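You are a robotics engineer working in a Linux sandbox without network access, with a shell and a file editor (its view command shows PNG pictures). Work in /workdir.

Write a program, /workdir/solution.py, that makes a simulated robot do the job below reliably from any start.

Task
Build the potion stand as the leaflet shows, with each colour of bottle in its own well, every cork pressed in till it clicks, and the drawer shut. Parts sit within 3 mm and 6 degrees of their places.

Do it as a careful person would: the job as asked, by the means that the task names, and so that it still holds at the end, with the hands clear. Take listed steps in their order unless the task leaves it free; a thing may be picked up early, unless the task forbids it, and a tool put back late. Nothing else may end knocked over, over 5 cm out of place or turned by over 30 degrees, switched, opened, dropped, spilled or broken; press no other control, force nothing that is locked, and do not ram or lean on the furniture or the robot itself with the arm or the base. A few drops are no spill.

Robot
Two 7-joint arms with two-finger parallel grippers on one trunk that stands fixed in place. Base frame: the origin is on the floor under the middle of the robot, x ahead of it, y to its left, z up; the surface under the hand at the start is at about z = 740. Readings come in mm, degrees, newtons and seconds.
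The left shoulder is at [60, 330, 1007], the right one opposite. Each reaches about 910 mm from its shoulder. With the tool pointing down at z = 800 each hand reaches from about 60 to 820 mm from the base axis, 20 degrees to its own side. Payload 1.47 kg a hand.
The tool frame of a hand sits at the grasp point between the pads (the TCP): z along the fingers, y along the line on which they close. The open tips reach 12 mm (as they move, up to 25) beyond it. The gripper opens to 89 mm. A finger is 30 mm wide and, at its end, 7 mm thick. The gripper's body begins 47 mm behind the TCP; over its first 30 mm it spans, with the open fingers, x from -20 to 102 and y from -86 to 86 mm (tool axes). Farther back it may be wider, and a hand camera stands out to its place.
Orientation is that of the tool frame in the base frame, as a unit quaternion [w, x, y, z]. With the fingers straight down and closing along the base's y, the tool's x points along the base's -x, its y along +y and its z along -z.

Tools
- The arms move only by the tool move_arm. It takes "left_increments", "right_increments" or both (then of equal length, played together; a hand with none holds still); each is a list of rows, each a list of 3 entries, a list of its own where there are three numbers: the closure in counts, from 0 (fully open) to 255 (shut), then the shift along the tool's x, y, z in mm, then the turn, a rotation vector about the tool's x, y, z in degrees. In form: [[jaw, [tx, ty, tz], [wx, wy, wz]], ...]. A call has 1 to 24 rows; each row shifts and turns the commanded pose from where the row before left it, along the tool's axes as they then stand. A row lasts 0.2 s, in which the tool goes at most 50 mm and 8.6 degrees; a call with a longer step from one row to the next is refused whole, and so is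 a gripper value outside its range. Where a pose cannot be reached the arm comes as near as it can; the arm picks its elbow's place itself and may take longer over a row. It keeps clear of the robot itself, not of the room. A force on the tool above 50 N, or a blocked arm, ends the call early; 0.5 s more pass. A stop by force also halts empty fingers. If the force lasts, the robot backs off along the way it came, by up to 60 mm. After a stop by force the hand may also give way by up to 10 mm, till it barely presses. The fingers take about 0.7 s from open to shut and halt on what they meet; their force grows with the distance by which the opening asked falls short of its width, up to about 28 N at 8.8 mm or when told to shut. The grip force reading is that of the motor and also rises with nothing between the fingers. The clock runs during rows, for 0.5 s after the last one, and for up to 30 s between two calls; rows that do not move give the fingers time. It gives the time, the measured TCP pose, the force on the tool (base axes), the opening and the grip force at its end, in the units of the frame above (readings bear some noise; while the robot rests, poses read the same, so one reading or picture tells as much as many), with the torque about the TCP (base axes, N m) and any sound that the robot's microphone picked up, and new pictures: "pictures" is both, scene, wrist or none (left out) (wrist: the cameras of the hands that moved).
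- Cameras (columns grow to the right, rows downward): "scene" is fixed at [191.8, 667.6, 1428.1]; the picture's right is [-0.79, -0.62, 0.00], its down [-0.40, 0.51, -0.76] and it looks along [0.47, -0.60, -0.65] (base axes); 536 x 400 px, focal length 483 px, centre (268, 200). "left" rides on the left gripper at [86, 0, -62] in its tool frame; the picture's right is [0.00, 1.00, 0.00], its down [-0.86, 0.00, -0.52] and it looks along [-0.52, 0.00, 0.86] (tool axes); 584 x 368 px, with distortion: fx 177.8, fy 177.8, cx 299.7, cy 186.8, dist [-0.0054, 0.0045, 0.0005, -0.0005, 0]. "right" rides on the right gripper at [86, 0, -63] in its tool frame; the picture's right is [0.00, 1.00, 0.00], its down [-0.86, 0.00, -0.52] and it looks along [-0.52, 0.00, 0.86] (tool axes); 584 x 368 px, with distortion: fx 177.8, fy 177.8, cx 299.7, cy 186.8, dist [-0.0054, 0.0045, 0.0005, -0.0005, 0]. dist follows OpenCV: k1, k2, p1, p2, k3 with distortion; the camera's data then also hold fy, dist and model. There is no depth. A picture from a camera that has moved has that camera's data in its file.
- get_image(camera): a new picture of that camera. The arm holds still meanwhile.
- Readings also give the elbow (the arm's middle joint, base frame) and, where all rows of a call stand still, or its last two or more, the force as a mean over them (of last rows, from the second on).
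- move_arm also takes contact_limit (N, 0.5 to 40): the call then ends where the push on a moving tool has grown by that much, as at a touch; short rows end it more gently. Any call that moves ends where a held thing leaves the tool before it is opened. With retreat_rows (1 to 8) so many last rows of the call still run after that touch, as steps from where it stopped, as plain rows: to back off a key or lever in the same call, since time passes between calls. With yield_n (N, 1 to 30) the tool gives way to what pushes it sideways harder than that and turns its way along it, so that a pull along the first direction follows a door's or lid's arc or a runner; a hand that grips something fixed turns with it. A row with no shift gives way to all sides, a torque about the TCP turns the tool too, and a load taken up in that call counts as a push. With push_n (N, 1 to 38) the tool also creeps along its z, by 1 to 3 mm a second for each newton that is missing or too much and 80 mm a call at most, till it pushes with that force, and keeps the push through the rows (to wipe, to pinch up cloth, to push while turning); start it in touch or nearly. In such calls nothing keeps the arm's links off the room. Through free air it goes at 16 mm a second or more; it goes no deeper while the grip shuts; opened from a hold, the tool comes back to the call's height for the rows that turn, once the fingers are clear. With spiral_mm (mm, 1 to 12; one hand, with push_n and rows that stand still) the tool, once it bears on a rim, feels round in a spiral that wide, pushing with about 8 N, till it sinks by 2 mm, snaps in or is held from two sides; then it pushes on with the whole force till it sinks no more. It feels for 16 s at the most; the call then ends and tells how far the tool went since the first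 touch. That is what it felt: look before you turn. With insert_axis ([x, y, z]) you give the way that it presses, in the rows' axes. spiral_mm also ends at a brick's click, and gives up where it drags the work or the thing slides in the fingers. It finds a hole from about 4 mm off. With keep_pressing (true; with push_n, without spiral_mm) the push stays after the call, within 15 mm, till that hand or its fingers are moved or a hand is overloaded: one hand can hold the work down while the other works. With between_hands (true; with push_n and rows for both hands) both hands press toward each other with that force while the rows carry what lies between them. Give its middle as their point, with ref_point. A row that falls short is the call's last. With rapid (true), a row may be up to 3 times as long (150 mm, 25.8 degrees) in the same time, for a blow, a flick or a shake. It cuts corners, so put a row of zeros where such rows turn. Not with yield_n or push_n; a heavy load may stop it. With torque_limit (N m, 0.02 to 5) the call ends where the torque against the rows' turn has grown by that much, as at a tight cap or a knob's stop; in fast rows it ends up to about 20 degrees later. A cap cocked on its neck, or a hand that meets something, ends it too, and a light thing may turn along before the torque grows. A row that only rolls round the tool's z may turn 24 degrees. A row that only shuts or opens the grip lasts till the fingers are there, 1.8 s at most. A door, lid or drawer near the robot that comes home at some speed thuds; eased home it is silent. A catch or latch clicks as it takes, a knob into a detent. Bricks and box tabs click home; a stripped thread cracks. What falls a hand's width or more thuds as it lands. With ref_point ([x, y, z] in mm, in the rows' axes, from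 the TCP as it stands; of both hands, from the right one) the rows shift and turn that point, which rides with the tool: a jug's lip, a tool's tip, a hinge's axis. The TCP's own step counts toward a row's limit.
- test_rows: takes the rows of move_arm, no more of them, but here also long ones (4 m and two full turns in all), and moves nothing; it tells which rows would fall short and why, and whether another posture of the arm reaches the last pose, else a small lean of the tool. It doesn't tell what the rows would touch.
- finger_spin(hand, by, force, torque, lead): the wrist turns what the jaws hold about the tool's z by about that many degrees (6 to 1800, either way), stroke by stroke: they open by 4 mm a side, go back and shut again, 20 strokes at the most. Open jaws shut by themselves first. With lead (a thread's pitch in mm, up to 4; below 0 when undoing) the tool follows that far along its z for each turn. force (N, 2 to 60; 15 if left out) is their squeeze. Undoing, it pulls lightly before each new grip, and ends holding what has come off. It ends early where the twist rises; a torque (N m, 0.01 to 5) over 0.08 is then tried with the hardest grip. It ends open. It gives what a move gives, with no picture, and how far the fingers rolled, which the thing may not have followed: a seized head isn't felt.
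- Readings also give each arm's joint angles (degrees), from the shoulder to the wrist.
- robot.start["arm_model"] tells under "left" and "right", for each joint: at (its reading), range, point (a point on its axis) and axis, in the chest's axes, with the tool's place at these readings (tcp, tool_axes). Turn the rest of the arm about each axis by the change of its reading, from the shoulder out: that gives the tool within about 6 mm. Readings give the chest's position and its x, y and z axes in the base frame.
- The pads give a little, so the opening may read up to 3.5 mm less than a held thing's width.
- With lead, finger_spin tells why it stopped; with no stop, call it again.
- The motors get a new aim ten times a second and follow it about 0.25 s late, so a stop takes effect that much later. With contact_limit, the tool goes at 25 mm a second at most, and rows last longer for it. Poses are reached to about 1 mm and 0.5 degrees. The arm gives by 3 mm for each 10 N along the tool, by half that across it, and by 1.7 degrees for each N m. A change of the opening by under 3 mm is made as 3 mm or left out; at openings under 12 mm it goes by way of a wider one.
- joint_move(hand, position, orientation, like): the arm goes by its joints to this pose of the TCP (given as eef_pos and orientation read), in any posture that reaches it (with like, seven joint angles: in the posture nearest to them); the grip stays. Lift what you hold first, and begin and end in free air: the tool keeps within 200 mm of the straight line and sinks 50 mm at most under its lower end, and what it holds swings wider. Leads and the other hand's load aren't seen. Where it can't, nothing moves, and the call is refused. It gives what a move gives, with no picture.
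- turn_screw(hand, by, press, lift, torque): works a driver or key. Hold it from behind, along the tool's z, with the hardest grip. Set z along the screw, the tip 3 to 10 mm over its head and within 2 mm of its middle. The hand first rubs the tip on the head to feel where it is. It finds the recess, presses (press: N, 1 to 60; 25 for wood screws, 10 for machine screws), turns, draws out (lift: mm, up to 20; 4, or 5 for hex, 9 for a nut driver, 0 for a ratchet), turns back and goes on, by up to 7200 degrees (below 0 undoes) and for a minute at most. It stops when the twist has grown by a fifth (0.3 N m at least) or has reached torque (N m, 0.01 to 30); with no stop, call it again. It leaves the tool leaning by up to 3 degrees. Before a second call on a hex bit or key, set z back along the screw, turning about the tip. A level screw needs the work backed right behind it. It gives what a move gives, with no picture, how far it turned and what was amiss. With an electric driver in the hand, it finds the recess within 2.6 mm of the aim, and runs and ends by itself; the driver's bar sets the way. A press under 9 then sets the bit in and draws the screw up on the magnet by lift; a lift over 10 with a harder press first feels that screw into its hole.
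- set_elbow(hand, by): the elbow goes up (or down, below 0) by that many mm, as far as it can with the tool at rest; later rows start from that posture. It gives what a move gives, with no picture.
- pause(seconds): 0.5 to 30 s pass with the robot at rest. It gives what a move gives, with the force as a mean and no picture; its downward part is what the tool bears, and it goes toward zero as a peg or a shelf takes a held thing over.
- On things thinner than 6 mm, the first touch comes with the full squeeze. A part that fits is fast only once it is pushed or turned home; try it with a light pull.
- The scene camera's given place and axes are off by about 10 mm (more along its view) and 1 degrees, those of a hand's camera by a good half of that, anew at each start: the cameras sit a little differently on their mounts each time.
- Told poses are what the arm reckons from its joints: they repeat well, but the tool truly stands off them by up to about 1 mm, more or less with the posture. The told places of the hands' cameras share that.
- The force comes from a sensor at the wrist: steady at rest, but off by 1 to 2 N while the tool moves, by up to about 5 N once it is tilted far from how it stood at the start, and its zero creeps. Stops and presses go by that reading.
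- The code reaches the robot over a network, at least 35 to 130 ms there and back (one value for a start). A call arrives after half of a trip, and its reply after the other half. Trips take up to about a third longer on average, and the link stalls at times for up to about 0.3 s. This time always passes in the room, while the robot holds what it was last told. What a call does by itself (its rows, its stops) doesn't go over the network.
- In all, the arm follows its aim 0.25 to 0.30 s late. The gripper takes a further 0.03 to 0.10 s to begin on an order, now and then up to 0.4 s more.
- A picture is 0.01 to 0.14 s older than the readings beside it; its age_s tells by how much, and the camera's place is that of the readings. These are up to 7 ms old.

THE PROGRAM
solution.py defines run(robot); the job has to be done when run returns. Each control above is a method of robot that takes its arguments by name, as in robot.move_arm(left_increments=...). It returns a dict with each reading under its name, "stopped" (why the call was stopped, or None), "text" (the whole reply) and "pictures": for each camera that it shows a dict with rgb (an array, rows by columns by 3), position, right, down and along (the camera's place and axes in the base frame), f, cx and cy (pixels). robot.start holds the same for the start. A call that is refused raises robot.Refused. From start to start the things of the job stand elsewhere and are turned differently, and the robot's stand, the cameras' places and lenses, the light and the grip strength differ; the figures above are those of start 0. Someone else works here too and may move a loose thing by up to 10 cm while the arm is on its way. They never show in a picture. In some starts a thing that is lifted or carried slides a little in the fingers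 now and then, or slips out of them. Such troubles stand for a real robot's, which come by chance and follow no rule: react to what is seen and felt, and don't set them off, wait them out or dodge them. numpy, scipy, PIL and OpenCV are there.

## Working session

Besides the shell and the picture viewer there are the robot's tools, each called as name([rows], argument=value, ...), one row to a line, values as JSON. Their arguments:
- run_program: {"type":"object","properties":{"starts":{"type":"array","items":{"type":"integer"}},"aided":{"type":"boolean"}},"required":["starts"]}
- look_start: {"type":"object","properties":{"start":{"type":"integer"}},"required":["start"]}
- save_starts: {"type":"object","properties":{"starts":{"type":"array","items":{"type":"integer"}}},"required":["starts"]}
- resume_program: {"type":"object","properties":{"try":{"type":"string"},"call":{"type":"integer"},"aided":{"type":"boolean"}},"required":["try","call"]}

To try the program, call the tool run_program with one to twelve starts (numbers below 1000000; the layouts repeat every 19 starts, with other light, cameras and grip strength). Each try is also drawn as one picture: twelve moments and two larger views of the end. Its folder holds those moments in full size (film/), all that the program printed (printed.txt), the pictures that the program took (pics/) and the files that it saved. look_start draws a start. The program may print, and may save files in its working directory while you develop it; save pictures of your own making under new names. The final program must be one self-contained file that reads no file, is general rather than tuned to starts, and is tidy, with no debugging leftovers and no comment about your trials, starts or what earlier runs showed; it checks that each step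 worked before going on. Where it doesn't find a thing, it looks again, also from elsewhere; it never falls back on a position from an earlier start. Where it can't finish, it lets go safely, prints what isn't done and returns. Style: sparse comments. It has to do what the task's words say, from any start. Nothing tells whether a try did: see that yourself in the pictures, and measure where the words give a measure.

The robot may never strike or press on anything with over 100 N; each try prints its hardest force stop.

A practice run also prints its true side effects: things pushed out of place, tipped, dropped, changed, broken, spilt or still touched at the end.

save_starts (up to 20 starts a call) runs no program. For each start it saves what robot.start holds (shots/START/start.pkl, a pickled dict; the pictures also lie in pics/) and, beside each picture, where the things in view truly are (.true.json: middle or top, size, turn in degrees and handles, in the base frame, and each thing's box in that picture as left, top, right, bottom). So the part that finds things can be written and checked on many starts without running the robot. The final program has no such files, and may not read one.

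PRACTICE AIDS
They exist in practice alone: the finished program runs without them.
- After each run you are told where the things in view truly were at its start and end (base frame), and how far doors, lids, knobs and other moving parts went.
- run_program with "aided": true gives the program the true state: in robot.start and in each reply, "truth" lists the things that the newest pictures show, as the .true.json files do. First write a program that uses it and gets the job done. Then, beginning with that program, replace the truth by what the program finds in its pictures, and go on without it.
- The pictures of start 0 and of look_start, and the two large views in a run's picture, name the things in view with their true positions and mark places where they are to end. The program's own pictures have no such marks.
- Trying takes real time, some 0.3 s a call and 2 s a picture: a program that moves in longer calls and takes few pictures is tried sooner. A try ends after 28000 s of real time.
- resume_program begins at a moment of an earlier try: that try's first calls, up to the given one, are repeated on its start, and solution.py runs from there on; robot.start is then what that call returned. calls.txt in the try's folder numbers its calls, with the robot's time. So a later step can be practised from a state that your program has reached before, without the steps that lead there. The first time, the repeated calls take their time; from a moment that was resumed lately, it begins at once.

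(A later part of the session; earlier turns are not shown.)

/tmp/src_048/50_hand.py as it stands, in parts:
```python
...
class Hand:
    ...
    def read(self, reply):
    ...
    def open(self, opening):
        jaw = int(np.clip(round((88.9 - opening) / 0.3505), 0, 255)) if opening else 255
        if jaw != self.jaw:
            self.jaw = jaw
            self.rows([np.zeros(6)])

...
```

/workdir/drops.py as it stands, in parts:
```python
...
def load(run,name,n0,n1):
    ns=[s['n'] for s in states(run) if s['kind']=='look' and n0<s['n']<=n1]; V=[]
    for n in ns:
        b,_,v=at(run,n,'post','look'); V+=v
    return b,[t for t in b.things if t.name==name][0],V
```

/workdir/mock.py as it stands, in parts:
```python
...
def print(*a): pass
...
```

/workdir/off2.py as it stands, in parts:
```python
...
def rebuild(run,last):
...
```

View /workdir/runs/049_start131/film.png

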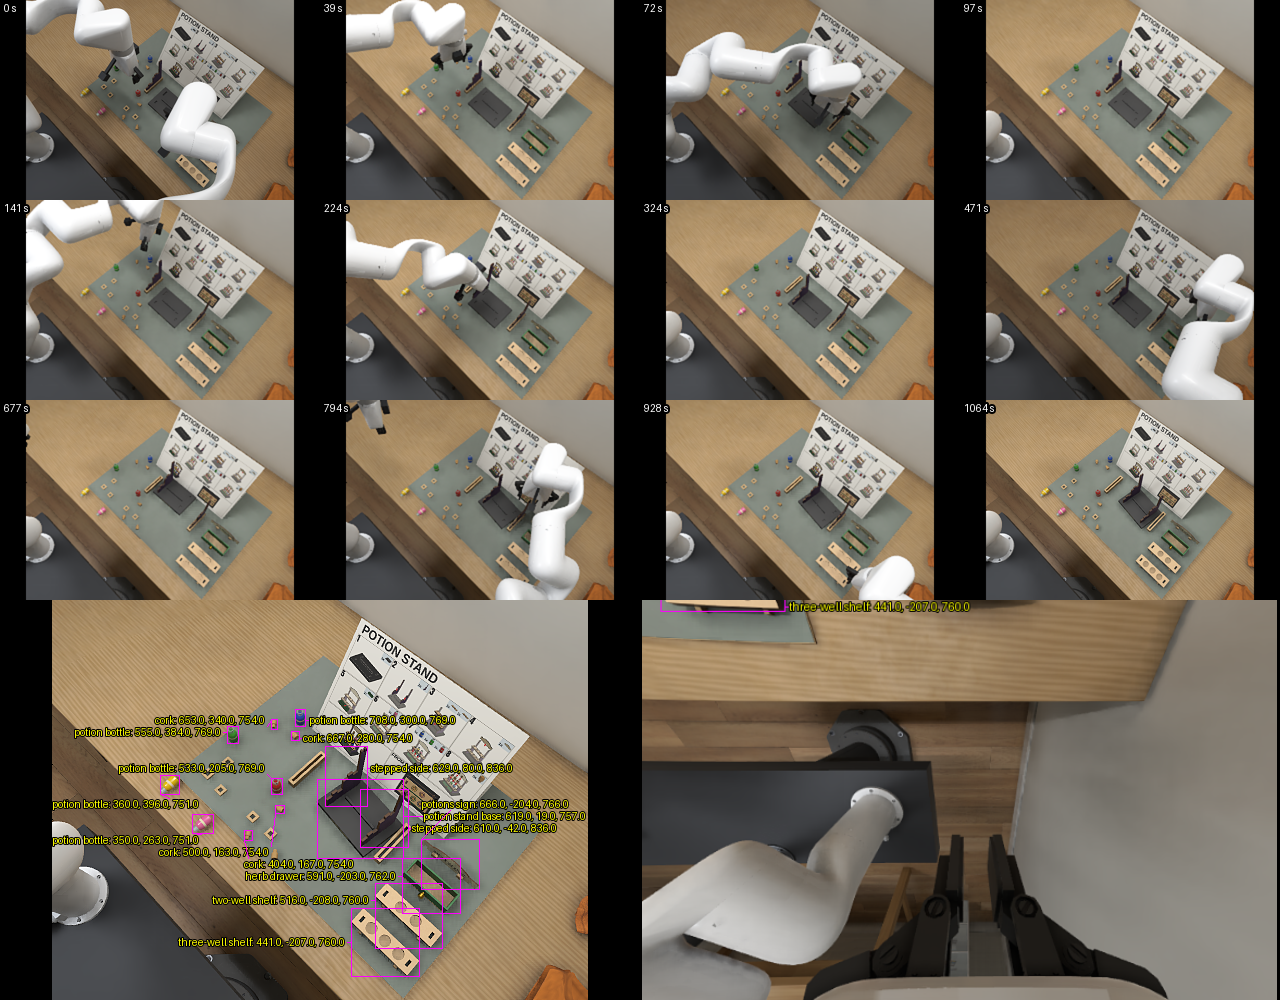

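```bash
cd /workdir && python - <<'EOF'
import cv2,numpy as np,glob
fs=sorted(glob.glob('runs/049_start131/film/*.png'))
ims=[]
for f in [fs[i] for i in (3,5,6,7,8,9,10,11)]:
    im=cv2.imread(f); h,w=im.shape[:2]
    c=cv2.resize(im[int(.27*h):int(.75*h),int(.4*w):int(.8*w)],(430,384),interpolation=cv2.INTER_CUBIC)
    cv2.putText(c,f.split('/')[-1],(3,16),0,.6,(0,0,255),2); ims.append(c)
cv2.imwrite('v/a.png',np.vstack([np.hstack(ims[:4]),np.hstack(ims[4:])]))
EOF
ls runs/049_start131/pics/*.png | xargs -n1 basename | sort -n | tr '\n' ' '; cat t88.py
```

```text
000_left.png 000_right.png 000_scene.png 002_left.png 004_left.png 006_left.png 009_right.png 011_right.png 013_right.png 018_left.png 028_left.png 043_left.png 046_left.png 055_left.png 066_left.png 075_left.png 091_right.png 101_right.png 104_right.png 109_right.png 120_left.png 129_left.png 133_left.png 142_left.png 154_left.png 173_left.png 182_left.png 185_left.png 189_left.png 197_left.png 206_left.png 209_left.png 213_left.png 217_left.png 224_left.png 236_right.png 241_left.png 243_left.png 250_left.png 258_left.png 267_left.png 276_left.png 279_left.png 282_left.png 289_left.png 296_left.png 301_left.png 305_left.png 311_right.png 313_right.png 316_right.png 324_right.png 332_right.png 334_right.png 339_right.png 346_right.png 350_right.png 359_right.png 370_left.png 374_left.png 378_left.png 381_left.png 388_left.png 393_left.png 397_left.png 405_left.png 407_left.png 415_left.png 419_left.png 421_left.png 426_left.png 430_left.png 438_right.png 440_right.png 443_right.png 447_right.png 457_left.png 461_left.png 469_left.png 477_left.png 490_right.png 498_right.png 508_right.png 511_right.png 516_left.png 518_left.png 526_left.png 530_left.png 536_left.png 540_left.png 545_left.png 557_right.png 559_right.png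 562_right.png 566_right.png 575_left.png 580_left.png 588_left.png 596_left.png 609_right.png 617_right.png 626_right.png 629_right.png 636_right.png 648_left.png 649_right.png 653_left.png 654_right.png 657_left.png 658_right.png 662_left.png 663_right.png 665_left.png 666_right.png 670_left.png 671_right.png 673_left.png 674_right.png 679_left.png 680_right.png 683_left.png 684_right.png import glob,json,sys,numpy as np,cv2
d='runs/'+sys.argv[1]; p=np.array(eval(sys.argv[2]),float); ims=[]
for nm in sys.argv[3:]:
    j=glob.glob(f'{d}/pics/{nm}_*.json')[0]; c=json.load(open(j)); im=cv2.imread(j.replace('.json','.png'))
    Q=(p-c['position'])@np.array([c['right'],c['down'],c['along']]).T
    u,v=Q[:2]/Q[2]*c['f']+(c['cx'],c['cy']); r=max(18,36/Q[2]*c['f'])
    t=cv2.warpAffine(im,np.array([[r/140,0,u-r],[0,r/140,v-r]]),(280,280),flags=cv2.WARP_INVERSE_MAP|cv2.INTER_CUBIC)
    cv2.putText(t,j.split('/')[-1][:-5]+' '+str(np.round(np.array(c['position'])-p).astype(int).tolist()),(3,16),0,.5,(0,0,255),2); ims.append(t)
while len(ims)%5: ims.append(ims[0]*0)
cv2.imwrite('v/m.png',np.vstack([np.hstack(ims[i:i+5]) for i in range(0,len(ims),5)]))
```

View /workdir/v/a.png

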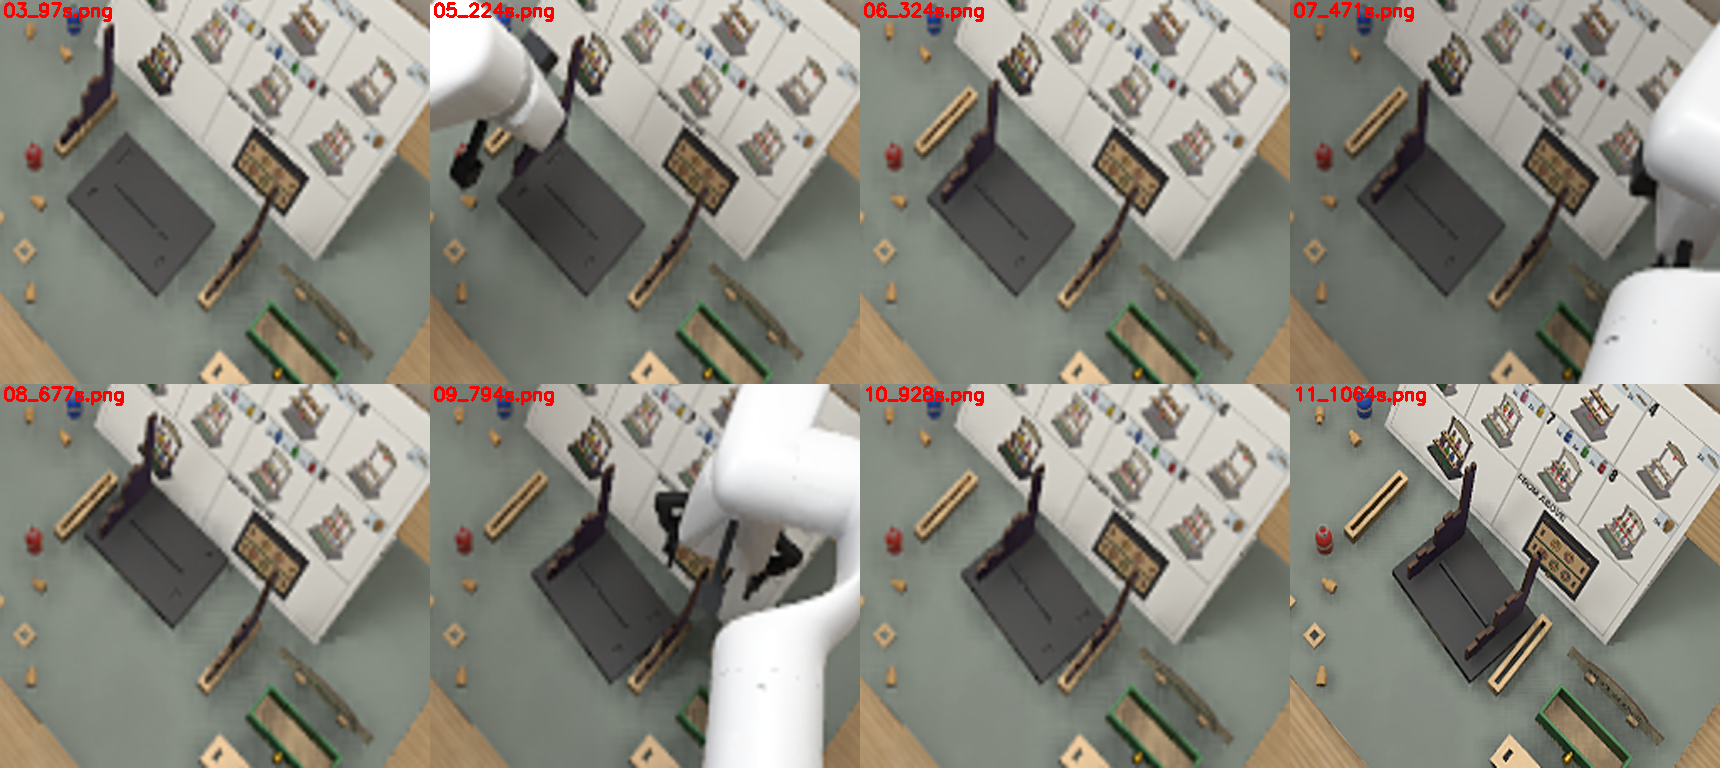

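View /workdir/runs/049_start128/film.png

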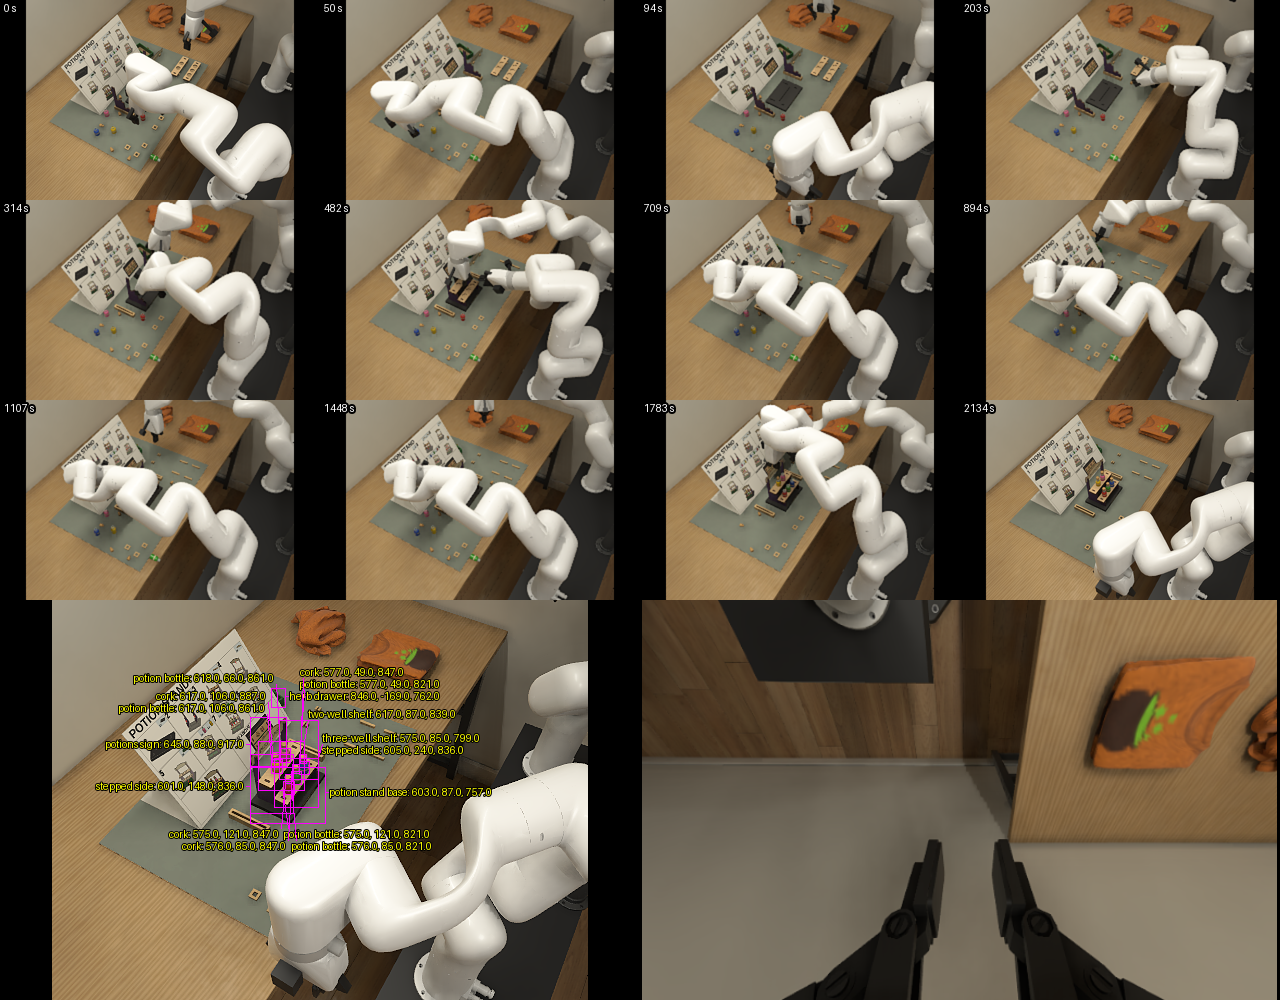

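```bash
cd /workdir && cat > t112.py <<'EOF'
import glob,json,sys,os,numpy as np
run,a,b=sys.argv[1],int(sys.argv[2]),int(sys.argv[3])
for j in sorted(glob.glob(f'runs/{run}/pics/*.json'),key=lambda j:int(os.path.basename(j).split('_')[0])):
    n=os.path.basename(j)[:-5]
    if a<=int(n.split('_')[0])<=b and 'scene' not in n:
        c=json.load(open(j)); r,d,al=(np.array(c[k]) for k in ('right','down','along'))
        x=-0.86*d-0.52*al; z=-0.52*d+0.86*al; tcp=np.array(c['position'])-86*x+62*z
        print(n[:n.index('_')+2],np.round(tcp).astype(int).tolist(),'t%d'%np.degrees(np.arccos(-z[2]/np.linalg.norm(z))),end=' | ')
print()
EOF
python t112.py 049_start131 150 640; echo; python t112.py 049_start128 380 1100; echo; python t112.py 049_start119 900 1200
```

```text
154_l [595, 187, 872] t24 | 173_l [612, 113, 962] t8 | 182_l [613, 113, 962] t8 | 185_l [613, 113, 962] t8 | 189_l [699, 113, 962] t7 | 197_l [699, 113, 962] t7 | 206_l [612, 223, 962] t8 | 209_l [526, 224, 962] t8 | 213_l [612, 4, 963] t8 | 217_l [526, 112, 963] t8 | 224_l [699, 223, 963] t8 | 236_r [611, 4, 962] t8 | 241_l [518, 309, 963] t8 | 243_l [599, 308, 963] t8 | 250_l [518, 308, 963] t7 | 258_l [681, 308, 963] t7 | 267_l [517, 152, 963] t8 | 276_l [517, -84, 963] t8 | 279_l [436, -6, 963] t8 | 282_l [517, -5, 964] t8 | 289_l [680, 386, 963] t7 | 296_l [436, -84, 963] t8 | 301_l [436, 307, 963] t8 | 305_l [517, 544, 963] t8 | 311_r [679, -240, 962] t8 | 313_r [597, -240, 961] t8 | 316_r [679, -162, 962] t8 | 324_r [599, -319, 962] t7 | 332_r [517, -240, 962] t8 | 334_r [435, -239, 962] t8 | 339_r [681, -318, 962] t8 | 346_r [599, 73, 962] t8 | 350_r [435, -240, 962] t8 | 359_r [680, -83, 962] t8 | 370_l [436, 386, 963] t8 | 374_l [680, 230, 963] t7 | 378_l [517, 465, 963] t7 | 381_l [680, 465, 963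] t7 | 388_l [680, 73, 963] t7 | 393_l [354, 307, 962] t8 | 397_l [681, 152, 963] t8 | 405_l [599, 308, 897] t8 | 407_l [680, 307, 897] t8 | 415_l [518, 151, 897] t8 | 419_l [436, -6, 897] t8 | 421_l [435, -84, 897] t8 | 426_l [681, 543, 897] t7 | 430_l [436, 386, 897] t8 | 438_r [679, -240, 896] t7 | 440_r [599, -239, 896] t7 | 443_r [680, -162, 896] t8 | 447_r [517, -317, 896] t8 | 457_l [436, 386, 897] t8 | 461_l [681, 229, 897] t8 | 469_l [599, 543, 897] t8 | 477_l [682, 77, 903] t7 | 490_r [435, -318, 897] t7 | 498_r [680, -318, 896] t8 | 508_r [516, 73, 896] t8 | 511_r [680, -83, 896] t8 | 516_l [598, 309, 898] t8 | 518_l [680, 307, 898] t8 | 526_l [518, 151, 898] t8 | 530_l [435, -6, 897] t7 | 536_l [435, -84, 897] t8 | 540_l [682, 542, 898] t8 | 545_l [436, 386, 897] t8 | 557_r [680, -239, 896] t8 | 559_r [598, -239, 896] t8 | 562_r [680, -161, 896] t8 | 566_r [517, -317, 896] t7 | 575_l [435, 386, 897] t8 | 580_l [680, 230, 898] t8 | 588_l [599, 543, 897] t7 | 596_l [682, 77, 902] t7 | 609_r [435, -318, 896] t8 | 617_r [680, -318, 896] t8 | 626_r [517, 74, 896] t8 | 629_r [681, -83, 897] t8 | 636_r [593, -83, 872] t24 | 

382_l [472, 87, 939] t58 | 383_r [615, 87, 897] t0 | 391_r [688, -179, 832] t11 | 409_l [600, 187, 968] t54 | 410_r [643, 83, 987] t12 | 413_l [601, 187, 968] t54 | 414_r [643, 85, 965] t11 | 420_l [600, 187, 968] t54 | 421_r [643, 85, 939] t11 | 424_l [601, 187, 968] t54 | 425_r [644, 75, 981] t11 | 431_r [746, -185, 823] t0 | 441_r [731, -166, 896] t7 | 446_r [645, -166, 896] t7 | 454_r [731, -166, 896] t7 | 456_r [731, -276, 960] t7 | 464_r [820, -186, 828] t25 | 472_r [697, -162, 896] t7 | 480_r [697, -273, 961] t8 | 488_r [697, -162, 896] t7 | 491_r [697, -272, 896] t7 | 494_r [819, -186, 830] t24 | 503_r [696, -162, 897] t8 | 506_r [697,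 -163, 896] t7 | 514_r [696, -273, 961] t8 | 521_r [697, -272, 896] t7 | 529_r [697, -162, 896] t7 | 537_r [696, -272, 896] t7 | 541_r [819, -185, 830] t25 | 550_r [696, -162, 896] t7 | 557_r [696, -273, 961] t8 | 565_r [696, -162, 896] t8 | 568_r [696, -273, 896] t7 | 572_r [819, -185, 832] t25 | 580_r [697, -161, 896] t7 | 583_r [697, -161, 897] t7 | 591_r [698, -272, 961] t8 | 598_r [697, -271, 897] t7 | 602_r [821, -185, 829] t24 | 610_r [698, -161, 896] t8 | 613_r [698, -161, 896] t7 | 621_r [698, -272, 961] t8 | 628_r [698, -271, 896] t7 | 632_r [819, -186, 831] t24 | 640_r [697, -162, 896] t8 | 643_r [697, -161, 896] t8 | 651_r [697, -272, 962] t7 | 658_r [697, -272, 896] t7 | 662_r [821, -185, 829] t25 | 670_r [697, -161, 896] t7 | 673_r [698, -161, 896] t7 | 681_r [698, -272, 962] t7 | 688_r [697, -271, 896] t7 | 692_r [821, -186, 830] t25 | 700_r [697, -161, 896] t7 | 703_r [698, -162, 896] t7 | 711_r [697, -272, 961] t7 | 718_r [698, -272, 896] t7 | 721_r [819, -185, 830] t24 | 730_r [697, -161, 896] t8 | 733_r [698, -161, 897] t7 | 741_r [697, -271, 961] t8 | 748_r [698, -271, 896] t8 | 755_r [698, -162, 896] t7 | 764_r [697, -271, 896] t7 | 768_r [820, -185, 829] t25 | 776_r [697, -161, 896] t7 | 779_r [697, -161, 896] t8 | 787_r [698, -272, 961] t7 | 795_r [698, -271, 896] t8 | 802_r [697, -161, 896] t7 | 810_r [698, -272, 896] t7 | 814_r [821, -185, 829] t25 | 823_r [697, -161, 896] t7 | 826_r [698, -161, 896] t8 | 834_r [698, -271, 961] t8 | 841_r [697, -271, 896] t7 | 844_r [819, -185, 830] t24 | 852_r [696, -161, 896] t8 | 855_r [697, -161, 896] t8 | 864_r [697, -272, 961] t8 | 871_r [698, -271, 896] t7 | 878_r [697, -161, 896] t7 | 886_r [697, -271, 896] t7 | 890_r [820, -185, 829] t25 | 899_r [698, -161, 896] t7 | 902_r [697, -161, 896] t7 | 910_r [697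, -272, 961] t8 | 917_r [697, -271, 896] t7 | 920_r [820, -184, 830] t25 | 928_r [697, -160, 896] t7 | 931_r [697, -161, 896] t7 | 934_r [697, -271, 896] t7 | 941_r [697, -271, 961] t8 | 947_l [586, 324, 832] t20 | 964_l [605, 107, 915] t20 | 965_r [588, -24, 919] t55 | 968_l [606, 107, 891] t18 | 969_r [588, -24, 919] t55 | 973_l [605, 107, 881] t20 | 974_r [588, -24, 919] t55 | 977_l [589, 107, 922] t20 | 978_r [588, -24, 919] t55 | 986_l [644, 300, 815] t44 | 1006_l [597, 60, 910] t44 | 1007_r [601, -78, 885] t72 | 1010_l [599, 61, 886] t45 | 1011_r [601, -78, 885] t72 | 1015_l [600, 61, 876] t44 | 1016_r [601, -78, 885] t72 | 1019_l [569, 49, 907] t44 | 1020_r [601, -78, 885] t72 | 1026_l [364, 354, 815] t0 | 1037_l [556, 85, 855] t90 | 1038_r [601, -77, 885] t72 | 1041_l [556, 85, 832] t90 | 1042_r [601, -77, 885] t72 | 1046_l [555, 86, 822] t91 | 1047_r [601, -77, 885] t72 | 1050_l [510, 84, 820] t91 | 1051_r [601, -77, 885] t72 | 1061_l [529, 261, 815] t45 | 1085_l [558, 132, 869] t45 | 1086_r [529, -14, 857] t34 | 1089_l [557, 133, 845] t44 | 1090_r [529, -14, 857] t34 | 1094_l [557, 133, 835] t45 | 1095_r [529, -14, 857] t34 | 1098_l [531, 154, 866] t45 | 1099_r [529, -14, 857] t34 | 

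912_l [493, 33, 907] t19 | 913_r [515, -77, 870] t72 | 916_l [488, 30, 879] t27 | 917_r [515, -77, 870] t72 | 919_l [486, 29, 878] t28 | 920_r [515, -77, 870] t72 | 935_l [486, 29, 877] t28 | 936_r [515, -77, 870] t72 | 938_l [486, 28, 875] t29 | 939_r [515, -77, 870] t72 | 941_l [486, 28, 876] t29 | 942_r [515, -77, 870] t72 | 944_l [485, 27, 875] t34 | 945_r [515, -77, 870] t72 | 965_l [485, 29, 874] t37 | 966_r [534, -95, 917] t55 | 969_l [484, 30, 882] t40 | 970_r [534, -95, 917] t55 | 972_l [488, 31, 886] t30 | 973_r [534, -95, 917] t55 | 975_l [486, 30, 884] t34 | 976_r [534, -95, 917] t55 | 980_l [487, 30, 873] t36 | 981_r [534, -95, 917] t55 | 997_l [503, 34, 928] t0 | 998_r [534, -95, 917] t55 | 1006_l [515, 10, 950] t35 | 1007_r [534, -95, 917] t55 | 1013_l [515, 10, 950] t35 | 1014_r [527, -70, 881] t55 | 1023_l [484, 33, 914] t17 | 1037_l [495, 32, 908] t19 | 1038_r [518, -78, 870] t72 | 1041_l [494, 32, 882] t20 | 1042_r [518, -78, 870] t72 | 1046_l [494, 32, 871] t21 | 1047_r [518, -78, 870] t72 | 1062_l [503, 35, 928] t0 | 1063_r [518, -78, 870] t72 | 1070_l [503, 35, 928] t0 | 1071_r [518, -78, 870] t72 | 1078_l [503, 35, 928] t0 | 1079_r [518, -78, 870] t72 | 1087_l [503, 36, 929] t0 | 1088_r [518, -78, 870] t72 | 1095_l [503, 35, 928] t0 | 1096_r [518, -78, 870] t72 | 
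```

```bash
cd /workdir && python - <<'EOF'
import cv2,numpy as np,glob
ims=[]
for n in '431_right','441_right','464_right','494_right','541_right','920_right':
    im=cv2.imread(f'runs/049_start128/pics/{n}.png'); cv2.putText(im,n,(3,16),0,.6,(0,0,255),2); ims.append(im)
cv2.imwrite('v/a.png',np.vstack([np.hstack(ims[:3]),np.hstack(ims[3:])]))
EOF
grep -n get_image runs/049_start128/calls.txt | sed -n '55,80p' | cut -d: -f2 | tr '\n' '|'; echo; sed -n 392,440p runs/049_start128/calls.txt | tr '\n' '|'; python t88.py 049_start119 "(504,35,852)" 912 913 916 917 919 920 935 936 944 945 965 966 980 981 997 998 1006 1007 1014 1023 1037 1038 1041 1042 1046 1047 1062 1063 1095 1096
```

```text
298 427.3 s get_image|306 440.1 s get_image|327 474.1 s get_image|328 474.1 s get_image|331 477.2 s get_image|332 477.2 s get_image|336 483.3 s get_image|337 483.4 s get_image|340 486.5 s get_image|341 486.6 s get_image|349 500.6 s get_image|366 529.6 s get_image|367 529.7 s get_image|370 532.8 s get_image|371 532.9 s get_image|376 541.8 s get_image|377 541.9 s get_image|380 545.0 s get_image|381 545.1 s get_image|387 554.3 s get_image|397 567.3 s get_image|401 571.3 s get_image|409 582.3 s get_image|411 584.9 s get_image|418 610.0 s get_image|426 624.5 s get_image|
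392 561.1 s move_arm|393 562.7 s move_arm|394 564.5 s joint_move|395 566.2 s joint_move|396 567.2 s pause|397 567.3 s get_image|398 568.7 s joint_move|399 570.2 s joint_move|400 571.2 s pause|401 571.3 s get_image|402 572.4 s move_arm|403 574.2 s joint_move|404 575.9 s joint_move|405 577.7 s joint_move|406 579.5 s joint_move|407 581.2 s joint_move|408 582.3 s pause|409 582.3 s get_image|410 584.8 s move_arm|411 584.9 s get_image|412 601.8 s move_arm|413 603.6 s joint_move|414 605.4 s joint_move|415 607.1 s joint_move|416 608.9 s joint_move|417 609.9 s pause|418 610.0 s get_image|419 613.3 s move_arm|420 614.1 s move_arm|421 619.5 s move_arm|422 620.6 s move_arm|423 622.1 s joint_move|424 623.4 s joint_move|425 624.5 s pause|426 624.5 s get_image|427 626.5 s joint_move|428 628.2 s joint_move|429 630.0 s joint_move|430 631.8 s joint_move|431 633.5 s joint_move|432 634.6 s pause|433 634.6 s get_image|434 636.5 s joint_move|435 638.2 s joint_move|436 640.0 s joint_move|437 641.7 s joint_move|438 643.5 s joint_move|439 645.2 s joint_move|440 646.3 s pause|
```

View /workdir/v/a.png

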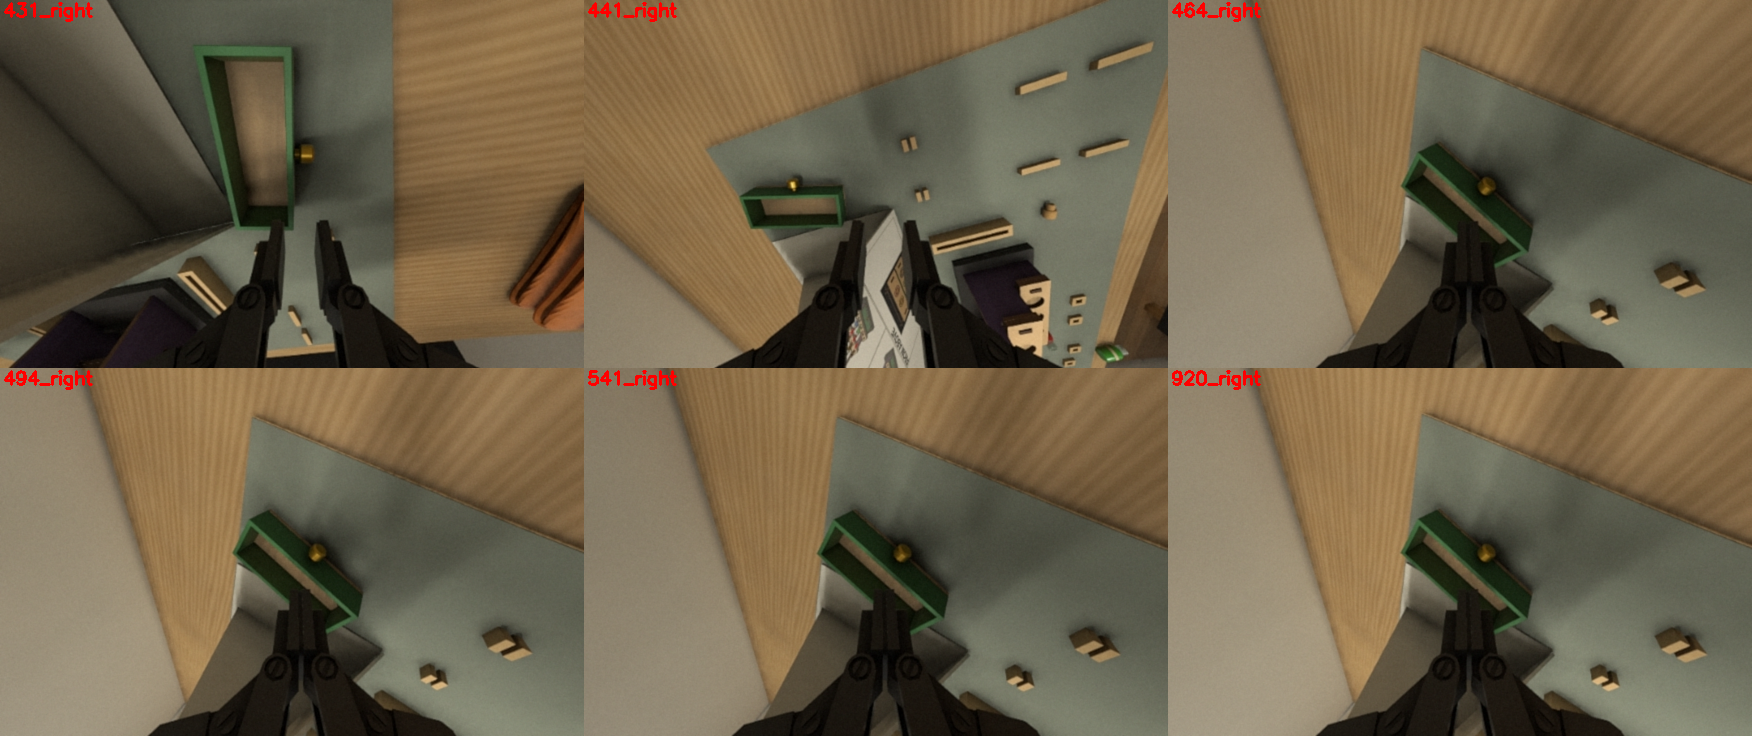

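View /workdir/v/m.png

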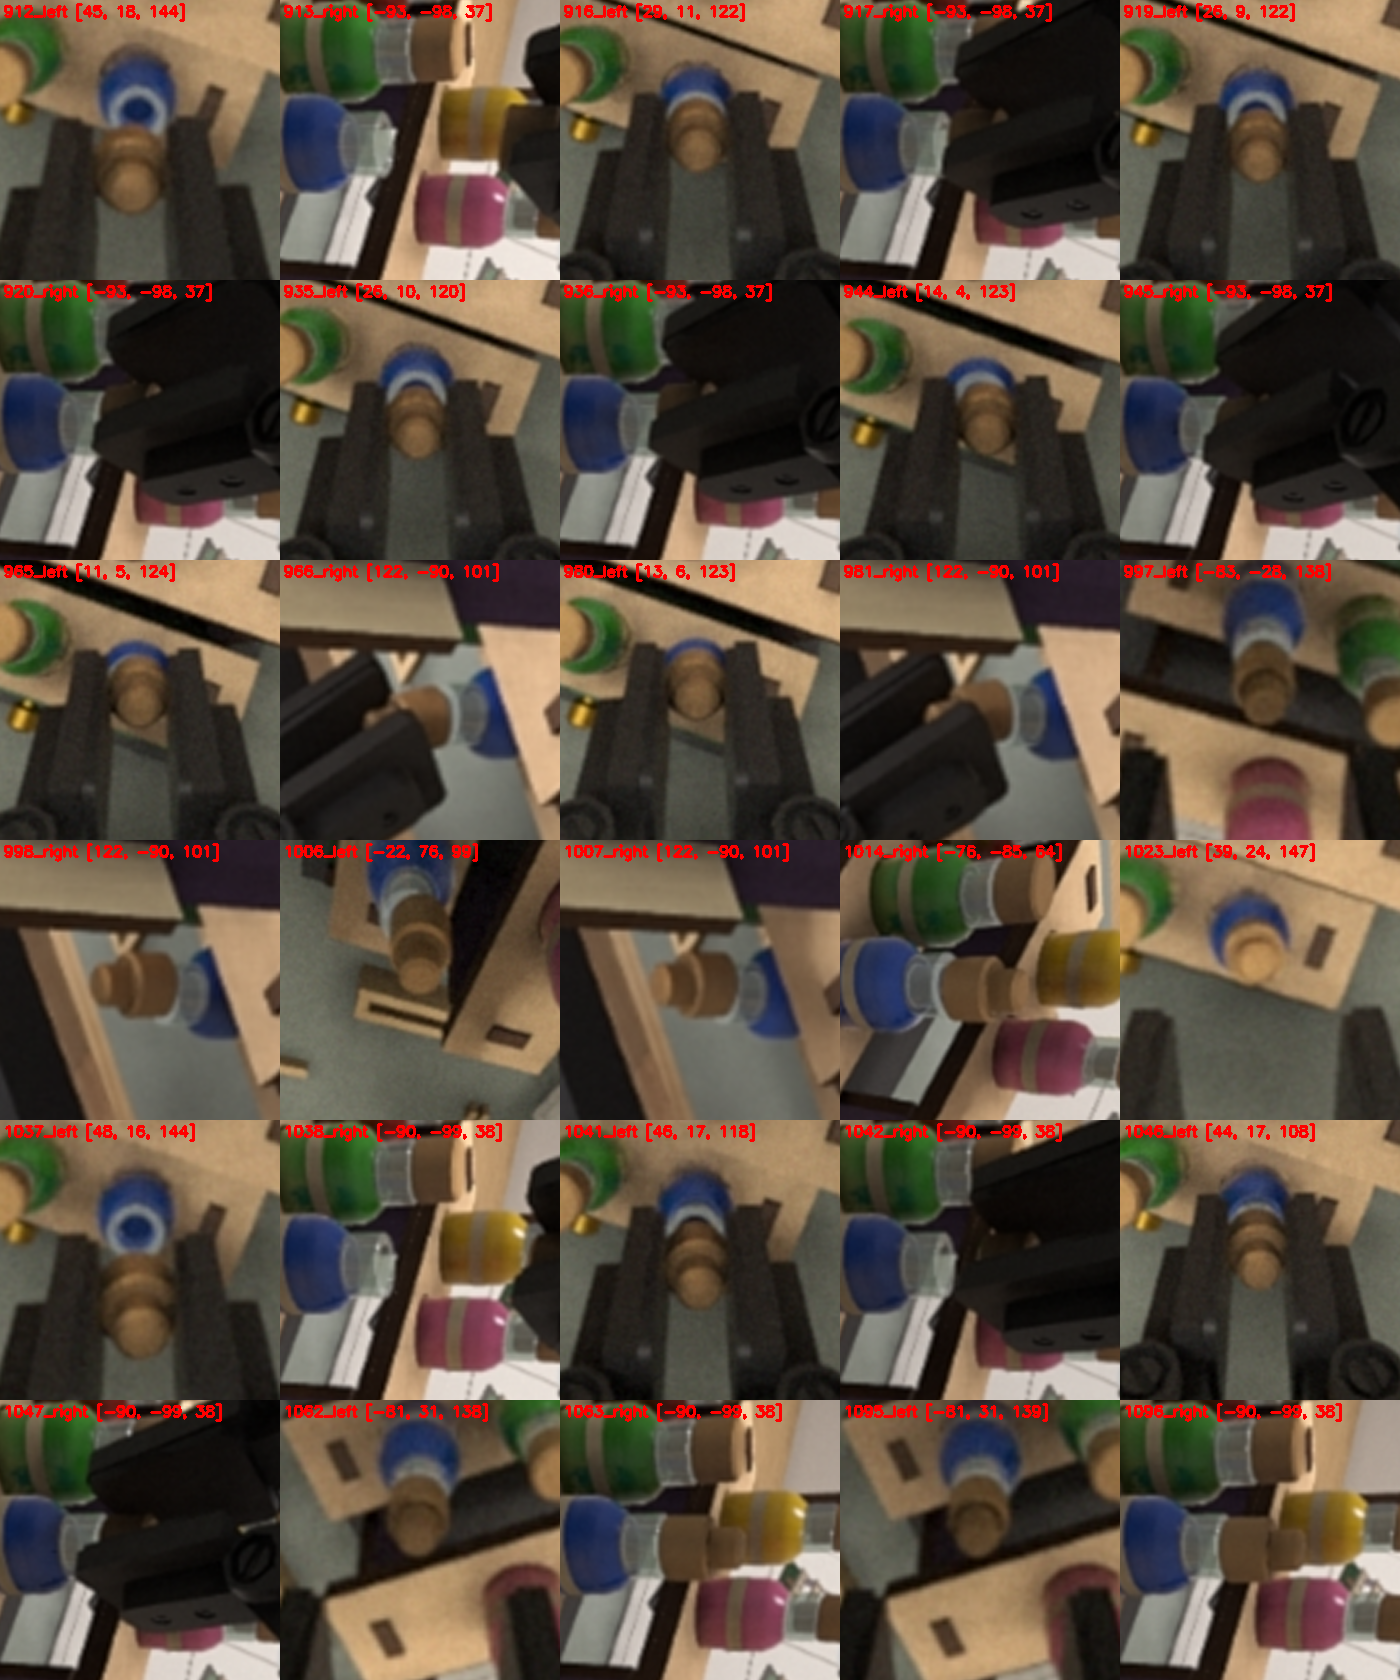

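```bash
cd /workdir && ls /tmp/ds | wc -l; ls shots | tr '\n' ' '; grep -l "/tmp/ds" t*.py; python t112.py 049_start119 100 215;  python t112.py 049_start119 860 913; python t112.py 049_start128 100 200
```

```text
165
0 1 10 100 101 102 103 104 105 106 107 108 109 11 110 111 112 113 114 115 116 117 119 12 13 14 15 16 17 18 2 3 38 39 4 40 41 42 43 44 45 46 47 48 49 5 50 51 53 54 55 56 57 58 59 6 60 61 62 63 64 65 66 67 68 69 7 70 71 72 73 74 75 76 77 78 79 8 80 81 82 83 84 85 86 87 88 89 9 90 91 92 93 94 95 96 97 98 99 t100.py
t91.py
t92.py
t93.py
t94.py
t95.py
t96.py
t97.py
t98.py
t99.py
104_l [651, 174, 897] t7 | 115_l [307, 173, 897] t8 | 122_l [737, 415, 898] t7 | 130_r [651, -232, 898] t7 | 136_l [538, 207, 872] t24 | 151_l [526, 134, 872] t24 | 152_r [510, -3, 916] t34 | 155_l [525, 133, 850] t24 | 156_r [510, -3, 916] t34 | 172_l [526, 134, 849] t24 | 173_r [510, -3, 916] t34 | 181_l [526, 134, 838] t24 | 182_r [510, -3, 916] t34 | 186_l [507, 136, 879] t24 | 187_r [510, -3, 916] t34 | 194_r [532, -62, 871] t25 | 213_l [506, 146, 917] t34 | 214_r [523, 10, 870] t24 | 
888_l [576, 448, 818] t2 | 895_l [557, 467, 813] t23 | 912_l [493, 33, 907] t19 | 913_r [515, -77, 870] t72 | 
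112_l [724, 349, 897] t8 | 117_l [377, 349, 897] t7 | 121_l [636, 106, 897] t8 | 126_l [724, 429, 898] t8 | 132_l [668, 137, 810] t45 | 165_r [543, -57, 896] t7 | 174_r [543, -58, 896] t7 | 180_l [603, 222, 872] t24 | 196_l [595, 149, 872] t24 | 197_r [578, 13, 916] t35 | 200_l [596, 150, 849] t24 | 
```

save_starts(starts=[128,131])

```text
shots/128: start.pkl, pics/000_scene.true.json, pics/000_right.true.json, pics/000_left.true.json
shots/131: start.pkl, pics/000_scene.true.json, pics/000_right.true.json, pics/000_left.true.json
```

```bash
cd /workdir && cat > t113.py <<'EOF'
exec(open('d.py').read()); exec(open('off2.py').read())
for run,last in zip(sys.argv[1::2],sys.argv[2::2]):
    b,V=rebuild(run,int(last))
    pickle.dump(([(t.pose,t.lost) for t in b.things],[(h.mount.x,h.white) for h in b.hands],[(v.nm,v.wobble.x,v.white) for v in V]),open(f'/tmp/ds/{run}.pkl','wb'))
EOF
(OMP_NUM_THREADS=1 python t113.py 049_start119 131 049_start128 175 > /tmp/c0.txt 2>&1 & OMP_NUM_THREADS=1 python t113.py 049_start131 145 > /tmp/c1.txt 2>&1; wait); cat /tmp/c0.txt /tmp/c1.txt | grep -v bottle.*1.0.\\]| cut -c1-150; cat t102.py
```

```text
 align 0.7
 align 0.66
stock [0.86, 0.86, 0.8, 0.79, 0.87, 0.88, 0.78] [528.3  72.5 745.9]
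hunt [ 527.2 -143.4  746.2] [-0.  0.  1.] 0.76 1096.86 489.18
found drawer [ 527.2 -143.4  746.2] [-0.  0.  1.] 0.76
found yellow bottle [566.6 389.9 746.6] [ 0. -0.  1.] 0.71
found pink bottle [375.2 427.3 746.2] [0. 0. 1.] 0.76
found green bottle [413.6 283.3 746.2] [-0. -0.  1.] 0.77
found red bottle [453.1 194.9 746.2] [-0.  0.  1.] 0.8
found blue bottle [541.8 334.8 746.2] [-0.  0.  1.] 0.77
found cork of the yellow bottle [496.6 247.6 753.5] [ 0.2  1.  -0. ] 0.65
found cork of the pink bottle [635.5 390.5 753.6] [ 1.   0.1 -0. ] 0.63
found cork of the green bottle [577.4 442.4 752.6] [-0.  0. -1.] 0.59
found cork of the red bottle [339.1 255.  753.1] [-0.6  0.8 -0. ] 0.58
found cork of the blue bottle [327.7 108.5 753.2] [ 0.9  0.3 -0. ] 0.62
 align 0.67
 align 0.67
stock [0.88, 0.85, 0.87, 0.8, 0.9, 0.86, 0.76] [601.   87.1 745.9]
hunt [ 775.6 -170.3  746.4] [-0. -0.  1.] 0.75 874.45 431.94
found drawer [ 775.6 -170.3  746.4] [-0. -0.  1.] 0.75
found yellow bottle [604.  340.4 746.1] [ 0. -0.  1.] 0.73
found pink bottle [690.7 283.1 746. ] [ 0. -0.  1.] 0.71
found green bottle [389.1 357.2 753.3] [-1.  -0.1 -0.1] 0.67
found red bottle [527.3 210.7 745.9] [-0.  0.  1.] 0.81
found blue bottle [665.  388.8 746. ] [-0.  0.  1.] 0.78
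found cork of the yellow bottle [464.  411.2 753.2] [-0.2  1.  -0.1] 0.72
found cork of the pink bottle [700.9 160.8 753.7] [-0.8  0.6 -0. ] 0.68
found cork of the green bottle [669.3 344.8 752.9] [ 1.   0.2 -0.1] 0.63
found cork of the red bottle [557.  419.3 752.4] [-0.9  0.5 -0. ] 0.68
found cork of the blue bottle [641.3 245.9 753.6] [-0.8  0.5 -0. ] 0.64
 align 0.67
 align 0.66
stock [0.89, 0.91, 0.83, 0.81, 0.9, 0.88, 0.77] [587.7  51.7 746.2]
hunt [ 597.9 -203.4  746.5] [-0.  0.  1.] 0.81 1310.91 613.62
found drawer [ 597.9 -203.4  746.5] [-0.  0.  1.] 0.81
found yellow bottle [383.4 396.7 753.1] [-1.  -0.1 -0.1] 0.77
found pink bottle [373.3 262.1 752.9] [-1.   0.  -0.1] 0.65
found green bottle [555.2 383.7 746.2] [0. 0. 1.] 0.75
found red bottle [533.  204.9 746.2] [-0.  0.  1.] 0.83
found blue bottle [708.7 299.8 746.2] [-0. -0.  1.] 0.85
found cork of the yellow bottle [668.7 281.9 753.1] [-0.2 -1.  -0.1] 0.71
found cork of the pink bottle [497.3 164.7 753.1] [ 0.2 -1.  -0. ] 0.74
found cork of the green bottle [652.1 337.8 753.3] [ 0.7  0.7 -0. ] 0.66
found cork of the red bottle [417.   92.8 753.2] [-0.8 -0.6 -0. ] 0.7
found cork of the blue bottle [402.4 167.3 754.2] [ 0.8  0.5 -0. ] 0.67
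# the new confirm on recorded close views: right poses must pass, planted wrong ones must be put right or lost
exec(open('d.py').read()); exec(open('off2.py').read())
import collections
def go(b,th,v,T):
    th.pose,th.lost,b.doubted=T,False,[]
    try:
        with contextlib.redirect_stdout(io.StringIO()): b.confirm(th,v)
        return 'pass'
    except Trouble as e: return 'lost' if th.lost else 'turned'
if sys.argv[1]=='0':
    b,V=cached('041_start116'); c=min(b.corks,key=lambda c:np.linalg.norm(c.pose[:3,3]-(500,168,750)))
    for t in b.parts:
        if t.shape is not CORK: t.lost=True
    print('116',go(b,c,pview(b,'041_start116','679_left',30),c.pose),c.pose[:3,3],c.pose[:3,2])
N=collections.Counter(); err=[]
for run in sorted(os.path.basename(os.path.dirname(f)) for f in glob.glob('runs/03[1239]_*/states.pkl'))[int(sys.argv[1])::2]:
    name=None; ST=states(run); states_=states; states=lambda r:ST
    for l in open(f'runs/{run}/trace.txt').read().splitlines():
        w=l.split()
        if len(w)>2 and w[2]=='pick': name=l.split('pick ')[1].split(' tilt')[0][:-2]
        if len(w)>2 and w[2]=='confirm' and name and 'bottle' in name:
            b,_,V=at(run,int(w[0][1:]),kind='look'); th=next(t for t in b.things if t.name==name); name=None
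            r=go(b,th,V[0],th.pose); N[th.shape is CORK,r]+=1; T=th.pose
            if r=='turned': print(run,w[0],th.name,'turned')
            if r=='pass' and th.shape is CORK and abs(T[2,2])<.3:
                mid=carry(T,(0,0,4))
                for U in shift(mid[0],mid[1],mid[2]-6),T@shift(z=5)@spin('x',180)@shift(z=-5):
                    r=go(b,th,V[0],U); N['planted',r]+=1
                    if r=='turned': err.append([*np.abs(th.pose-T)[:3,3],np.degrees(np.arccos(min(1,th.pose[:3,2]@T[:3,2])))])
    states=states_; _logs.clear()
print(dict(N),np.percentile(err,[50,95,100],axis=0))
```

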